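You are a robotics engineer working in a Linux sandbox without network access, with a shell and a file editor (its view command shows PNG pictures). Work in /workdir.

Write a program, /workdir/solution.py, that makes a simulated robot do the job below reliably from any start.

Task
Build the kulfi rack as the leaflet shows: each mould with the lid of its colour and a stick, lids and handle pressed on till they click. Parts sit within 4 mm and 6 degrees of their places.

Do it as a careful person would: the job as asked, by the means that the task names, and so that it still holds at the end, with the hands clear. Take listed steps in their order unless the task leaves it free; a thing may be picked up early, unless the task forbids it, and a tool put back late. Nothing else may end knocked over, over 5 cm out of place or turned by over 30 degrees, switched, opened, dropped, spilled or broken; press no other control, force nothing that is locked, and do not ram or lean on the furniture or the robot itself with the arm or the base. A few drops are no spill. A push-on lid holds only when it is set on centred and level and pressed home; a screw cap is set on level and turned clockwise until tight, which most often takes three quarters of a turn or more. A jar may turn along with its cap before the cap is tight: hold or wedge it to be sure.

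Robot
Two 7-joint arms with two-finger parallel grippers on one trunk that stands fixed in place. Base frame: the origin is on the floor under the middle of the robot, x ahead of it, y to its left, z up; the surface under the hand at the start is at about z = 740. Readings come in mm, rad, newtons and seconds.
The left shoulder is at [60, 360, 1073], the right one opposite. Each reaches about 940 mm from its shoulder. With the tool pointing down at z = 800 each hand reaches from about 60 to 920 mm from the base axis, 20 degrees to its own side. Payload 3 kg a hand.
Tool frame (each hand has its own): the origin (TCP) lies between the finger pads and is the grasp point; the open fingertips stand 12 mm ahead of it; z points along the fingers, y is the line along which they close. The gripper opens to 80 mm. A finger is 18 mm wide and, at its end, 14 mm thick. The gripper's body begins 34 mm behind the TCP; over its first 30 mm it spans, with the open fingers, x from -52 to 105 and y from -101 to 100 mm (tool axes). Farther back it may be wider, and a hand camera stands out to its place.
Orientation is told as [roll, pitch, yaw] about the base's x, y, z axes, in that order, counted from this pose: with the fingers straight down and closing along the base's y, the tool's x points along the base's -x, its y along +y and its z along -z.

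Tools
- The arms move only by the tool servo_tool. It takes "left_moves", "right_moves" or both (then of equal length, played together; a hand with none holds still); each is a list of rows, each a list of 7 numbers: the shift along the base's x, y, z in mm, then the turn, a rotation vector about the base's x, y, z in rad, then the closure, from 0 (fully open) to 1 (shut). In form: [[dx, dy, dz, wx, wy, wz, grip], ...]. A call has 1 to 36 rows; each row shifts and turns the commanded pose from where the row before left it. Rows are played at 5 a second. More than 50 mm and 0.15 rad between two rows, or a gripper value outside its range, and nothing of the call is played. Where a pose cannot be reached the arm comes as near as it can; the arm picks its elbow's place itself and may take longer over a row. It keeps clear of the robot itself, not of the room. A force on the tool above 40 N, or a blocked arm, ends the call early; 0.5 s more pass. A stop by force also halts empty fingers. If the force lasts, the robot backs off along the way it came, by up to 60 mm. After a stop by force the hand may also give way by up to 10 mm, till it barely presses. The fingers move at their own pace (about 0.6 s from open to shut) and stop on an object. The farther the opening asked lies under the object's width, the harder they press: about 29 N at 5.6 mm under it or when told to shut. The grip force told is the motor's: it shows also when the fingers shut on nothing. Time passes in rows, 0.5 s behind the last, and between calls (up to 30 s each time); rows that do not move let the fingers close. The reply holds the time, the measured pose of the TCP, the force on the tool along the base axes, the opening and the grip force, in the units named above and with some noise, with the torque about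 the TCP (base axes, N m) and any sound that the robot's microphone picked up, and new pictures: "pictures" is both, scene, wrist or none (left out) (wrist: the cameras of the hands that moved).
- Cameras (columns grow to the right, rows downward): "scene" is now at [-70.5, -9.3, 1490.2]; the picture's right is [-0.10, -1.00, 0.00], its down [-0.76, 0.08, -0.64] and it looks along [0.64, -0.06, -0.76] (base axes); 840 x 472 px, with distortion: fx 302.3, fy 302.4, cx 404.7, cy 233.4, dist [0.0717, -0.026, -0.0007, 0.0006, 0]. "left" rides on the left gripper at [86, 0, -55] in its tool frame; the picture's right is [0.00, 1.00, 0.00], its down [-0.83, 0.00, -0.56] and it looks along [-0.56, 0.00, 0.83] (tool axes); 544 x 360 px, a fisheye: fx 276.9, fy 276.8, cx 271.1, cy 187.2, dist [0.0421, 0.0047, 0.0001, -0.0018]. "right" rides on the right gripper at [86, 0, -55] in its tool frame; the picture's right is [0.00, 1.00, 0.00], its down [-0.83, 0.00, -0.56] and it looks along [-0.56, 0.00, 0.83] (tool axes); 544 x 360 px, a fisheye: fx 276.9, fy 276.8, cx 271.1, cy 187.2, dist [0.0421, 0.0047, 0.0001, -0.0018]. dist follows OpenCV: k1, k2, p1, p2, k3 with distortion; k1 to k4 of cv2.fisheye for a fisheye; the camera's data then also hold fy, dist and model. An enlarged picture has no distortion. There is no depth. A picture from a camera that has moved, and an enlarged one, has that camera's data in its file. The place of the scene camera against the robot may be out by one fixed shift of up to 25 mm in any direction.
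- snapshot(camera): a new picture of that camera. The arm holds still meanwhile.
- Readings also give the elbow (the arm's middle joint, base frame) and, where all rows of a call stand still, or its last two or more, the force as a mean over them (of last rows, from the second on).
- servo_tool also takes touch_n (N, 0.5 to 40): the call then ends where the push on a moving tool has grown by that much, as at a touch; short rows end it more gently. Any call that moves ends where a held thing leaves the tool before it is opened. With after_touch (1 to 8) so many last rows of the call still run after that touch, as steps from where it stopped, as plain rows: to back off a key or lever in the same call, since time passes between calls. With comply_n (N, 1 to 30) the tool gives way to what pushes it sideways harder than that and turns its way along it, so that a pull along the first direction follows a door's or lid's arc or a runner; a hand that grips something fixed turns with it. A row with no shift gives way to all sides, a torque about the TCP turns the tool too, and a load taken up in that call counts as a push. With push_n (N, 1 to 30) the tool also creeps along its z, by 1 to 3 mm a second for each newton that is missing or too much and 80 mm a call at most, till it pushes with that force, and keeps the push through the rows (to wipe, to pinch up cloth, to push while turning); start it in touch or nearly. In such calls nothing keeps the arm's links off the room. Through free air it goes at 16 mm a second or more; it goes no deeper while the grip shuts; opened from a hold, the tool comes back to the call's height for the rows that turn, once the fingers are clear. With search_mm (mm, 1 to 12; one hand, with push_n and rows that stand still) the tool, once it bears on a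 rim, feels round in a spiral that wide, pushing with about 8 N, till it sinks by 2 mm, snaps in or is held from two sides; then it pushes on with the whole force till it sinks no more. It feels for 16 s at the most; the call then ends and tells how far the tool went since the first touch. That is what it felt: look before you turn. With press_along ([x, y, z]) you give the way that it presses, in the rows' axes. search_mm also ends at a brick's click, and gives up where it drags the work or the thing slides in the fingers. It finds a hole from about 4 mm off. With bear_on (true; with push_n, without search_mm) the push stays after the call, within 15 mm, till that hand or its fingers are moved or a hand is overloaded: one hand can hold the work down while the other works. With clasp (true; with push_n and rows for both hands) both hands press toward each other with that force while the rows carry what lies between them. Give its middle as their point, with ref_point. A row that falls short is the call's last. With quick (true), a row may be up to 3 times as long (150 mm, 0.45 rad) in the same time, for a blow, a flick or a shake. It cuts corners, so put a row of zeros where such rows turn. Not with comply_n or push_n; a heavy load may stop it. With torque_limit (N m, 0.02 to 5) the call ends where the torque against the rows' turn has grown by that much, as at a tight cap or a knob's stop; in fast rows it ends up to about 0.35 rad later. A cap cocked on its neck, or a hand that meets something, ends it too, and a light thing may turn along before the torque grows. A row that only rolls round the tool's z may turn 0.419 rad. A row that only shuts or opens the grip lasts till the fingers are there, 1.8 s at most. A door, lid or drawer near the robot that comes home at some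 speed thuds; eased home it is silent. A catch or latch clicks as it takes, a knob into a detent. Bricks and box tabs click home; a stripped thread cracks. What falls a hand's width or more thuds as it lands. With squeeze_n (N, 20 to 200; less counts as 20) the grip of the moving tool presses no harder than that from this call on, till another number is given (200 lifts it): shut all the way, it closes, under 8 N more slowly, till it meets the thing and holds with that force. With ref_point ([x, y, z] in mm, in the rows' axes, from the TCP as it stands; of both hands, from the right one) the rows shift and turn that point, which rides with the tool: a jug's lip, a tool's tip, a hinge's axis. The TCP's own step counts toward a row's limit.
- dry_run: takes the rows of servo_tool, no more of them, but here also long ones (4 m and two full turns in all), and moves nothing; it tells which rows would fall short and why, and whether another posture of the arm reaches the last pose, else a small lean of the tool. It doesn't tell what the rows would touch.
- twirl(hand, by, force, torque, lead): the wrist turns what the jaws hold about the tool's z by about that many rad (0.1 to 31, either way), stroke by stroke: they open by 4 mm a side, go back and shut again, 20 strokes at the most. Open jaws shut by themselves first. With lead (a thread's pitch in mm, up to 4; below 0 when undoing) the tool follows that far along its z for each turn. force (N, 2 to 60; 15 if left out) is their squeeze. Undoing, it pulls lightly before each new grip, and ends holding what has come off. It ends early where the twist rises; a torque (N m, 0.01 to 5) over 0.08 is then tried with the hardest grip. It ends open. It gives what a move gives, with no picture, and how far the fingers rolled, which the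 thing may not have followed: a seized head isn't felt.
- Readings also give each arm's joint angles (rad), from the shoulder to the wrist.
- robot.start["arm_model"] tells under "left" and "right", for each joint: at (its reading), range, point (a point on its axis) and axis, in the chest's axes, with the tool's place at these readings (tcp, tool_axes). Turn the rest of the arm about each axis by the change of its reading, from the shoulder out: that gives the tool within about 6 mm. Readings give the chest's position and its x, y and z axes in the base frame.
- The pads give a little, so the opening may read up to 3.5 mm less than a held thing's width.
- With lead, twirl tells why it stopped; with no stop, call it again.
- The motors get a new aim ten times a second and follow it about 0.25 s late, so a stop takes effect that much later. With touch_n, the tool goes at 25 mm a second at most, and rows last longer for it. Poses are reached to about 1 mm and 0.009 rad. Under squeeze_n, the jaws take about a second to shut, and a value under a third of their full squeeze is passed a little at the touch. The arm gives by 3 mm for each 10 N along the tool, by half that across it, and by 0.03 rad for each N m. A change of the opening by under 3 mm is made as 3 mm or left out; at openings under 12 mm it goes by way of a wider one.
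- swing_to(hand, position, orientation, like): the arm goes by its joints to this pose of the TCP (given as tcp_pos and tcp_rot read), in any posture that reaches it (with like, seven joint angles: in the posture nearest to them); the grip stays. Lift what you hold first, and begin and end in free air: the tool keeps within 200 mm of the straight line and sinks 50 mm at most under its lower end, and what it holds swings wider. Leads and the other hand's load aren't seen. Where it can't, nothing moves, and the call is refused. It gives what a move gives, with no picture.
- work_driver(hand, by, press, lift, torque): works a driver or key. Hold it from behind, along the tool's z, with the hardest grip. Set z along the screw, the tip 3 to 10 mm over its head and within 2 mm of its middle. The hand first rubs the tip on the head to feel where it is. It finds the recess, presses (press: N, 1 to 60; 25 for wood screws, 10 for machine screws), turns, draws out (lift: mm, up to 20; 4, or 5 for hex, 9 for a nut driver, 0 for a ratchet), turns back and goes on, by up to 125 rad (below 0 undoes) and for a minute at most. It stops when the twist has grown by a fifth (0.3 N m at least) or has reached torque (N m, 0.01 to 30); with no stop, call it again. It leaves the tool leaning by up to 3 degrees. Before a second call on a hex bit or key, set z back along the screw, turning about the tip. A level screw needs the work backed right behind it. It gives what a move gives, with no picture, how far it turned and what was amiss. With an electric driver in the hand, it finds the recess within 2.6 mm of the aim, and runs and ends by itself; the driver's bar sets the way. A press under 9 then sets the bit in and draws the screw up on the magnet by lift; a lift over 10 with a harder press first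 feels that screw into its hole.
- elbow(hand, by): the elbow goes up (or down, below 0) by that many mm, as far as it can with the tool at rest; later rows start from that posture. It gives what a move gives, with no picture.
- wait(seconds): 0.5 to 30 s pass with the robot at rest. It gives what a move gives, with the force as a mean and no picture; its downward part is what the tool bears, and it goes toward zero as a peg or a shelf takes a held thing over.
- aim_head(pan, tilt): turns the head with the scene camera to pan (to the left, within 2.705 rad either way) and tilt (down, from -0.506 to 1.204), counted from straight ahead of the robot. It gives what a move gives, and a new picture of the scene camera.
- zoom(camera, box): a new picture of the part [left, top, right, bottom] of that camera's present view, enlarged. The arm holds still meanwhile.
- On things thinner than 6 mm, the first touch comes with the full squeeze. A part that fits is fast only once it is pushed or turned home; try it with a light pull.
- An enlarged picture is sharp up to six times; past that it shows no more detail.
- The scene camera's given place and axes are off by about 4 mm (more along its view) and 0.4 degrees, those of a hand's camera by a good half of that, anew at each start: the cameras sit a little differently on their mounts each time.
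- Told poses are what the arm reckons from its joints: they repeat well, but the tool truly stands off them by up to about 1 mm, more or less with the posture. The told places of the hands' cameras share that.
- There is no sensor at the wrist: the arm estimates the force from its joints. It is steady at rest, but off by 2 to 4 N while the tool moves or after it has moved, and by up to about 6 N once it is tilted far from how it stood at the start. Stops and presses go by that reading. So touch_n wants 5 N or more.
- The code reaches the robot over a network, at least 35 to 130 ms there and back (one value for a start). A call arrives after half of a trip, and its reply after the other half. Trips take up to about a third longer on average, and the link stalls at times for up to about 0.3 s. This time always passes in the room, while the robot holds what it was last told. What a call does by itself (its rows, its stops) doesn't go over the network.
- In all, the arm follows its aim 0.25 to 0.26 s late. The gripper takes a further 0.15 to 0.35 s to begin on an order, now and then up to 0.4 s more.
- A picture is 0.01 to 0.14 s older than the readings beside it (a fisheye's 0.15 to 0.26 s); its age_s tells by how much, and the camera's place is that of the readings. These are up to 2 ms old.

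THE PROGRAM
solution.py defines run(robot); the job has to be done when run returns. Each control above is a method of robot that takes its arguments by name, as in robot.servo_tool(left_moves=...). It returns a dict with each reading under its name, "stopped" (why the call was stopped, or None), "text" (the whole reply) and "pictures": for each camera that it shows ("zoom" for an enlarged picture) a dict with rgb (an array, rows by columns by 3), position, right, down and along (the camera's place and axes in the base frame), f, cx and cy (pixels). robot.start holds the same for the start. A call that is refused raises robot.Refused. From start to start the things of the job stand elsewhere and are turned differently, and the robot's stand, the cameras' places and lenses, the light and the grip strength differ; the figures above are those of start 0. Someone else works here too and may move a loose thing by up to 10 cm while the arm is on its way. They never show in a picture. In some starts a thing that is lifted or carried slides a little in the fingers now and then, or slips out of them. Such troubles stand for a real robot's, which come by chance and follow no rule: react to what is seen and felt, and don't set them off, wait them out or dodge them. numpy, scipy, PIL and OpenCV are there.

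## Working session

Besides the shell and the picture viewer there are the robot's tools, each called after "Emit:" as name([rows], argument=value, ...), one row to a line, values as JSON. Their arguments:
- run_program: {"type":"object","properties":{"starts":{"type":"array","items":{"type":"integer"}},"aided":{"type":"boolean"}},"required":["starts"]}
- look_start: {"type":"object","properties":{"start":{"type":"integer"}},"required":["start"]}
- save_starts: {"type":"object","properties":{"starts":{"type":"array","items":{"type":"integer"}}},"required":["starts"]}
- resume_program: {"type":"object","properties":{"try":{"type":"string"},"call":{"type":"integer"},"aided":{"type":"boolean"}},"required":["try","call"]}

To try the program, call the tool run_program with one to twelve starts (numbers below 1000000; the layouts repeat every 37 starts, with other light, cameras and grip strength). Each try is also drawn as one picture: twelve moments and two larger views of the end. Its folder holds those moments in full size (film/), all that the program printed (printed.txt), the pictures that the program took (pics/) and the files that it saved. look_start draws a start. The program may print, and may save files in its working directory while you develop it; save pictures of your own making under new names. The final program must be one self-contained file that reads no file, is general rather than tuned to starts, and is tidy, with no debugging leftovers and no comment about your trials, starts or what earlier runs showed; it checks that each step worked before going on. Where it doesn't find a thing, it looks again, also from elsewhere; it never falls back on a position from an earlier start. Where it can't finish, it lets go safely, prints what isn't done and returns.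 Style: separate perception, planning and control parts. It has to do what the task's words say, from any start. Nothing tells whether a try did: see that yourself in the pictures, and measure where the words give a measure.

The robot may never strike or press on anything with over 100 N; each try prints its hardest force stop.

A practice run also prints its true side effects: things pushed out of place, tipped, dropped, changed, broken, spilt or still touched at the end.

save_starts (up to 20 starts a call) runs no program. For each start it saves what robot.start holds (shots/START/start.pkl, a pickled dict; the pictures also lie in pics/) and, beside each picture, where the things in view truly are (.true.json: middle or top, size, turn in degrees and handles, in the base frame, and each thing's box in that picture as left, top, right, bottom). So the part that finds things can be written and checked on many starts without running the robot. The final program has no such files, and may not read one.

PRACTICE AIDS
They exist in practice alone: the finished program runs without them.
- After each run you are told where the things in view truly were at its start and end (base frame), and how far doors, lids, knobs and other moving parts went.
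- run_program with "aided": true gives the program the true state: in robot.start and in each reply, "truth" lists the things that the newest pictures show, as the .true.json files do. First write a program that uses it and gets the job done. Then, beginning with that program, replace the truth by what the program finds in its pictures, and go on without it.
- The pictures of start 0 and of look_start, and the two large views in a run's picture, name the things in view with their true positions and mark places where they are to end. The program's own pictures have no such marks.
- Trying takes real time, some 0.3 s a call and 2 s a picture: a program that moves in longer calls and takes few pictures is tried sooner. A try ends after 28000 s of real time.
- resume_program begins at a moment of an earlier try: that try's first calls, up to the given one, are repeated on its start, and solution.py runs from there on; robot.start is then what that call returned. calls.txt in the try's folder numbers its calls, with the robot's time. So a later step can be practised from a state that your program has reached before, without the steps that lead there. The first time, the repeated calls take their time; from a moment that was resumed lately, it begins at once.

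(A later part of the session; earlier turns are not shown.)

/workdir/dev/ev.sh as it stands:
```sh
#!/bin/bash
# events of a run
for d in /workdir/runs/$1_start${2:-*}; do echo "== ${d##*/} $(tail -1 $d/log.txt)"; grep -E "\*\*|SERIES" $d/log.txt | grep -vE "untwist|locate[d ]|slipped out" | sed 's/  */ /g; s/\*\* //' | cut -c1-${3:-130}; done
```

```bash
cd /workdir; cp dev/solution_v48.py solution.py; dev/ev.sh 052 '*' 150
```

```text
== 052_start173  3534 real 4651 s
 475 COCK [ 5.5 -7.6 0. ]
 486 REST orange lid q0.87 [0.8 1.1 0.2] TRUE (array([1.2, 1. , 0. ]), 0)
 524 COCK [ 7.2 -4.6 0. ]
 534 REST green lid q0.33 [ 5.3 -4.5 1.4] TRUE (array([ 7. , -5.7, 2. ]), 9)
 550 green lid: the green lid did not stay in its seat
 586 COCK [ 9.2 -0.4 0. ]
 596 REST pink lid q0.51 [-4.5 1.5 0.9] TRUE (array([-3.4, 0.1, 2. ]), 7)
 596 pink lid: its mould leans
 612 REST pink lid q0.35 [-4.4 0.5 1.8] TRUE (array([-5.4, -0.9, 2. ]), 11)
 632 pink lid: the pink lid did not stay in its seat
 654 pink lid: the pink mould is not where it was
 2195 pink lid: what is to bear it is out of place
 2195 pink lid: what is to bear it is out of place
 2195 pink lid: the pink lid is not in
 2211 REST pink lid q0.92 [ 0.9 -0.4 1.2] TRUE (array([ 1. , -1.3, -0.2]), 11)
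 2243 COCK [-6.9 3.2 0. ]
 2253 REST purple lid q0.31 [ 5.2 -4.3 0.4] TRUE (array([ 9.1, -3. , 1. ]), 10)
 2275 purple lid: the purple lid did not stay in its seat
 2315 purple lid: the purple lid does not click
 2337 purple lid: the purple lid does not click
 2341 purple lid: the purple mould is not where it was
 2341 purple lid: the purple lid is not in
 3414 green lid: no part can be brought there
 3423 green lid: no part can be brought there
 3433 green lid: no part can be brought there
 3442 green lid: no part can be brought there
 3452 green lid: no part can be brought there
 3462 green lid: no part can be brought there
 3471 green lid: no part can be brought there
 3481 green lid: no part can be brought there
 3491 green lid: no part can be brought there
 3501 green lid: no part can be brought there
 3510 green lid: no part can be brought there
 3520 green lid: no part can be brought there
 3529 green lid: no part can be brought there
 3529 Giving up: the next step can't be done
 3534 Not done: green lid, pink lid, purple lid, orange stick, green stick, pink stick, purple stick, handle
== 052_start175  3654 real 5862 s
 484 COCK [ 4.5 -5.6 0. ]
 494 REST orange lid q0.24 [-0.7 3.4 -0.2] TRUE (array([-4.9, 6.8, 2. ]), 8)
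 516 orange lid: the orange lid did not stay in its seat
 536 orange lid: the orange mould is not where it was
 2080 orange lid: what is to bear it is out of place
 2080 orange lid: what is to bear it is out of place
 2080 orange lid: the orange lid is not in
 2100 REST orange lid q0.89 [-0. -1.1 -0.3] TRUE (array([ 0.1, -2.3, -0.6]), 8)
 2134 COCK [ 6.7 -5.5 0. ]
 2144 REST green lid q0.87 [-1.1 1.1 -0.6] TRUE (array([-1.6, -0.1, 0. ]), 0)
 2173 pink lid: the right forearm has no room
 2202 COCK [2. 7.9 0. ]
 2212 REST pink lid q0.31 [-2.1 -6.1 1.4] TRUE (array([-1.8, -5.5, 2. ]), 9)
 2242 pink lid: the pink lid did not stay in its seat
 2269 pink lid: the pink mould is not where it was
 3208 pink lid: what is to bear it is out of place
 3208 pink lid: what is to bear it is out of place
 3208 pink lid: the pink lid is not in
 3226 REST pink lid q0.89 [0.1 0.8 0.7] TRUE (array([ 0.1, -0.6, 0.4]), 8)
 3271 COCK [-8. 1.6 -0.1]
 3281 REST purple lid q0.27 [ 3.4 -2.4 1.3] TRUE (array([ 2. , -2.8, 2. ]), 6)
 3297 purple lid: the purple lid did not stay in its seat
 3318 purple lid: the purple mould is not where it was
 3632 purple lid: what is to bear it is out of place
 3632 purple lid: what is to bear it is out of place
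 3632 purple lid: the purple lid is not in
 3646 REST purple lid q0.81 [ 0.1 -4.1 0.2] TRUE (array([ 1.2, -3.2, -0.1]), 8)
 3646 Giving up: the next step can't be done
 3654 Not done: orange lid, pink lid, purple lid, orange stick, green stick, pink stick, purple stick, handle
== 052_start182  3995 real 6363 s
 525 COCK [ 7.8 -4.9 -0. ]
 536 REST orange lid q0.35 [-5.1 5.8 0.5] TRUE (array([-6.3, 6.8, 2. ]), 8)
 554 orange lid: the orange lid did not stay in its seat
 600 orange lid: the orange lid does not click
 604 orange lid: the orange mould is not where it was
 2301 orange lid: what is to bear it is out of place
 2301 orange lid: the orange lid is not in
 2320 REST orange lid q0.91 [ 0.3 -0.7 0.5] TRUE (array([0.7, 0.4, 0. ]), 8)
 2359 COCK [-8.8 -0.1 -0. ]
 2369 REST green lid q0.29 [4.7 2.3 0.2] TRUE (array([5.8, 3.2, 2. ]), 9)
 2414 green lid: the green lid did not stay in its seat
 2445 green lid: the green mould is not where it was
 3449 green lid: what is to bear it is out of place
 3449 green lid: what is to bear it is out of place
 3449 green lid: the green lid is not in
 3468 REST green lid q0.88 [0.1 0.3 0.3] TRUE (array([ 0.3, 0.7, -0.3]), 9)
 3508 COCK [-7.3 3.6 -0. ]
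 3518 REST pink lid q0.31 [ 6.1 -2.7 -0.6] TRUE (array([ 6.9, -3.1, 1. ]), 11)
 3597 pink lid: the pink lid did not stay in its seat
 3620 pink lid: the pink mould is not where it was
 3932 pink lid: what is to bear it is out of place
 3932 pink lid: what is to bear it is out of place
 3932 pink lid: the pink lid is not in
 3949 REST pink lid q0.88 [ 0.1 -0.1 0.1] TRUE (array([-0.4, 0.6, -0.3]), 10)
 3977 COCK [ 8. -1.3 0.1]
 3988 REST purple lid q0.82 [-3. 1.7 2.8] TRUE (array([-2.6, 2. , 3. ]), 5)
 3988 Giving up: the next step can't be done
 3995 Not done: orange lid, green lid, pink lid, orange stick, green stick, pink stick, purple stick, handle
== 052_start183  3839 real 5632 s
 320 deck: the deck does not go in
 324 deck: the deck does not show between the fingers
 328 deck: the deck does not show between the fingers
 328 deck: the deck is not in
 422 deck: the deck does not go in
 426 deck: the deck does not show between the fingers
 429 deck: the deck does not show between the fingers
 429 deck: the deck is not in
 522 deck: the deck does not go in
 526 deck: the deck does not show between the fingers
 529 deck: the deck does not show between the fingers
 529 deck: the deck is not in
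 751 COCK [-7.2 1.4 -0. ]
 762 REST green lid q0.32 [ 5. -1.8 1.7] TRUE (array([ 5.7, -2.2, 2. ]), 7)
 780 green lid: the green lid did not stay in its seat
 798 green lid: the green mould is not where it was
 2467 green lid: what is to bear it is out of place
 2467 green lid: what is to bear it is out of place
 2467 green lid: the green lid is not in
 2484 REST green lid q0.84 [0.8 1. 1. ] TRUE (array([-0.7, 1.4, -0.1]), 7)
 2524 COCK [ 6.1 -3.6 -0. ]
 2534 REST pink lid q0.37 [-4.1 4.6 -0. ] TRUE (array([-5.3, 6.4, 2. ]), 7)
 2534 pink lid: its mould leans
 2549 REST pink lid q0.40 [-1.8 4.5 0.4] TRUE (array([-2.3, 5.4, 2. ]), 9)
 2549 pink lid: its mould leans
 2564 REST pink lid q0.28 [-1.1 3.2 0.5] TRUE (array([-4.3, 9.4, 2. ]), 13)
 2581 pink lid: the pink lid did not stay in its seat
 2599 pink lid: the pink mould is not where it was
 3055 pink lid: what is to bear it is out of place
 3055 pink lid: what is to bear it is out of place
 3055 pink lid: the pink lid is not in
 3197 purple lid: the purple lid is not where it was
 3250 COCK [-5.8 -6.2 0.1]
 3261 REST purple lid q0.19 [-3.9 -2.5 0.6] TRUE (array([6.2, 9.9, 1. ]), 11)
 3308 purple lid: the purple lid did not stay in its seat
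 3332 purple lid: the purple mould is not where it was
 3484 purple lid: what is to bear it is out of place
 3484 purple lid: what is to bear it is out of place
 3484 purple lid: the purple lid is not in
 3501 REST purple lid q0.86 [-0.4 -0. 0.1] TRUE (array([-1. , 1.9, -0.3]), 11)
 3501 SERIES [c43 at [778.1 87.6 749.5] way [-7.1 -7.1 0. ] len 75 lean 28 -> [708.1 17.6 749.5]]
 3501 STEP RAKE orange lid [761.1 70.7 749.5] l+0:0
 3520 SERIES [c43 at [778.1 87.6 749.5] way [-7.1 -7.1 0. ] len 75 lean 28 -> [708.1 17.6 749.5]]
 3657 COCK [ 8.1 -1.9 0. ]
 3667 REST orange lid q0.37 [-4.6 -1.4 0.7] TRUE (array([-6.7, -0.6, 2. ]), 7)
 3667 orange lid: its mould leans
 3682 REST orange lid q0.31 [-4.4 -4.2 -0.3] TRUE (array([-8.7, -1.6, 2. ]), 10)
 3747 orange lid: the orange lid did not stay in its seat
 3759 orange lid: no part can be brought there
 3766 orange lid: no part can be brought there
 3773 orange lid: no part can be brought there
 3780 orange lid: no part can be brought there
 3787 orange lid: no part can be brought there
 3794 orange lid: no part can be brought there
 3801 orange lid: no part can be brought there
 3808 orange lid: no part can be brought there
 3814 orange lid: no part can be brought there
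 3821 orange lid: no part can be brought there
 3828 orange lid: no part can be brought there
 3834 orange lid: no part can be brought there
 3834 Giving up: the next step can't be done
 3839 Not done: orange lid, green lid, pink lid, purple lid, orange stick, green stick, pink stick, purple stick, handle
```

```bash
cd /workdir; cmp solution.py dev/solution_v48.py && echo "solution.py is v48"; cmp solution.py runs/048_start173/solution.py && echo "same as run 048"; grep -E "STEP deck|deck:|deck q" runs/052_start183/log.txt | head -30 | cut -c1-170; grep -h "stopped in row" runs/052_start173/log.txt runs/052_start183/log.txt | grep -v TOUCH | cut -c1-220 | head
```

```text
solution.py is v48
same as run 048
   14  fit0 find deck q0.86 d [-13.4 -12.8  17.8] lean 0.2 dyaw 2.1 ERR [11.6  6.2 18.3] tilt 0
   14  fit1 sketch deck q0.72 d [ 1.3  1.2 -3.1] lean 0.7 dyaw 0.3 ERR [12.9  7.4 15.3] tilt 0
   55  fit79 calibrate deck q0.91 d [-14.2  -8.    0.7] lean 0.1 dyaw -0.1 ERR [-1.3 -0.6  1.2] tilt 0
   60  fit80 calibrate deck q0.85 d [1.1 0.9 0.3] lean 0.1 dyaw -0.0 ERR [-0.2  0.3  1.5] tilt 0
   68  fit81 calibrate deck q0.77 d [-0.7 -2.2 -0.3] lean 0.2 dyaw 0.0 ERR [-0.9 -1.8  1.3] tilt 0
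   79  fit82 calibrate deck q0.84 d [2.1 1.8 0.2] lean 0.1 dyaw -0.0 ERR [1.2 0.  1.5] tilt 0
   95  fit83 calibrate deck q0.87 d [-1.3  1.5  0.9] lean 0.2 dyaw -0.2 ERR [-1.2  0.6  1.4] tilt 0
  100  fit84 calibrate deck q0.86 d [ 1.7  0.8 -0.4] lean 0.1 dyaw 0.0 ERR [0.6 1.4 1. ] tilt 0
  115  fit85 calibrate deck q0.90 d [ 1.9 -2.1 -0.1] lean 0.1 dyaw -0.1 ERR [ 2.4 -0.7  0.9] tilt 0
  125  fit86 calibrate deck q0.85 d [-3.9 -0.7  0.1] lean 0.3 dyaw 0.0 ERR [-1.5 -1.4  0.9] tilt 0
  272 STEP deck r-14/:53 [363.4 336.4 764.5]
  281  fit109 sight deck q0.95 d [-0.6 -0.1 -0. ] lean 0.1 dyaw 0.2 ERR [-0.2 -0.7  0.5] tilt 0
  297  fit110 measure_hold deck q0.73 d [-0.2 -0.5  0.6] lean 0.1 dyaw 0.0 ERR [ 0.  -0.9  0.6] tilt 0
  297  fit111 measure_hold deck q0.73 d [-0.2 -0.5  0.6] lean 0.1 dyaw 0.0 ERR [ 0.  -0.9  0.6] tilt 0
  320 ** deck: the deck does not go in
  324  fit113 measure_hold deck q0.22 d [-0.2  0.2 -2. ] lean 0.7 dyaw 0.1 ERR [-0.4  0.  -6.5] tilt 4
  324  fit114 measure_hold deck q0.27 d [-2.7 -0.5  8.3] lean 3.4 dyaw 0.2 ERR [-2.7 -0.1  3.2] tilt 4
  324 ** deck: the deck does not show between the fingers
  328  fit115 measure_hold deck q0.24 d [-0.9 -0.  -2.1] lean 0.8 dyaw 0.0 ERR [-1.  -0.1 -5.6] tilt 4
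  328  fit116 measure_hold deck q0.27 d [-2.3 -0.6  8.1] lean 3.4 dyaw 0.2 ERR [-2.4 -0.1  4. ] tilt 4
  328 ** deck: the deck does not show between the fingers
  328 ** deck: the deck is not in
  335  fit117 measure_hold deck q0.34 d [1.2 0.5 2.7] lean 1.6 dyaw -0.1 ERR [ 1.1 -0.5 -0.9] tilt 4
  335  fit118 measure_hold deck q0.34 d [-5.1 -0.2 -1.4] lean 5.9 dyaw 0.2 ERR [-4.7 -0.7 -5.6] tilt 4
  362  fit119 guess deck q0.82 d [ 0.3 -0.3 -0.4] lean 0.1 dyaw -0.0 ERR [ 0.8 -0.6  0.5] tilt 0
  362  fit120 guess deck q0.82 d [ 0.3 -0.3 -0.4] lean 0.1 dyaw -0.0 ERR [ 0.8 -0.6  0.5] tilt 0
  362  fit121 find deck q0.82 d [-1.7  3.7 -0.2] lean 0.1 dyaw 2.3 ERR [ 0.8 -0.6  0.3] tilt 0
  362  fit122 find deck q0.20 d [ 4.3  3.6 -0. ] lean 0.0 dyaw 0.8 ERR [-41.3  -0.7 -19.5] tilt 0
  362  fit123 find deck q0.27 d [ 8.7 -0.9 -0. ] lean 0.0 dyaw 5.0 ERR [-12.9  18.8 -19.5] tilt 0
  362  fit124 find deck q0.20 d [ 4.5 -6.2 -0.1] lean 0.0 dyaw 0.9 ERR [-41.1  19.5 -19.6] tilt 0
  242    #103 r 3 {'push_n': 12, 'search_mm': 4, 'press_along': [0, 0, -1]} [ 550.3 -232.3  789.9] [  1.6 -29.4 -28.1] F [-0.4  1.7  0. ] gap 17.9 the right tool went since the first touch: [-2.2, -0.7, 0.1] stopped in r
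 2347    #927 r 19  [ 411.4 -275.2  819.7] [ 0.7 17.4 17.8] F [-1.1  0.1  2.2] gap 47.9 stopped in row 19 (right hand): the force on the tool passed its limit at 69 N (the readings are from after the stop)
 2351    #929 r 20  [ 298.7 -203.7  819.4] [ 0.8 18.4 32.8] F [-1.5 -1.1  0.8] gap 47.8 stopped in row 19 (right hand): the force on the tool passed its limit at 40 N (the readings are from after the stop)
 3062    #1269 l 2  [535.8 326.8 883.4] [  2.8  -7.8 -67.1] F [ 0.6 -0.5  1.5] gap 46.8 stopped in row 2 (left hand): the force on the tool passed its limit at 47 N (the readings are from after the stop)
```

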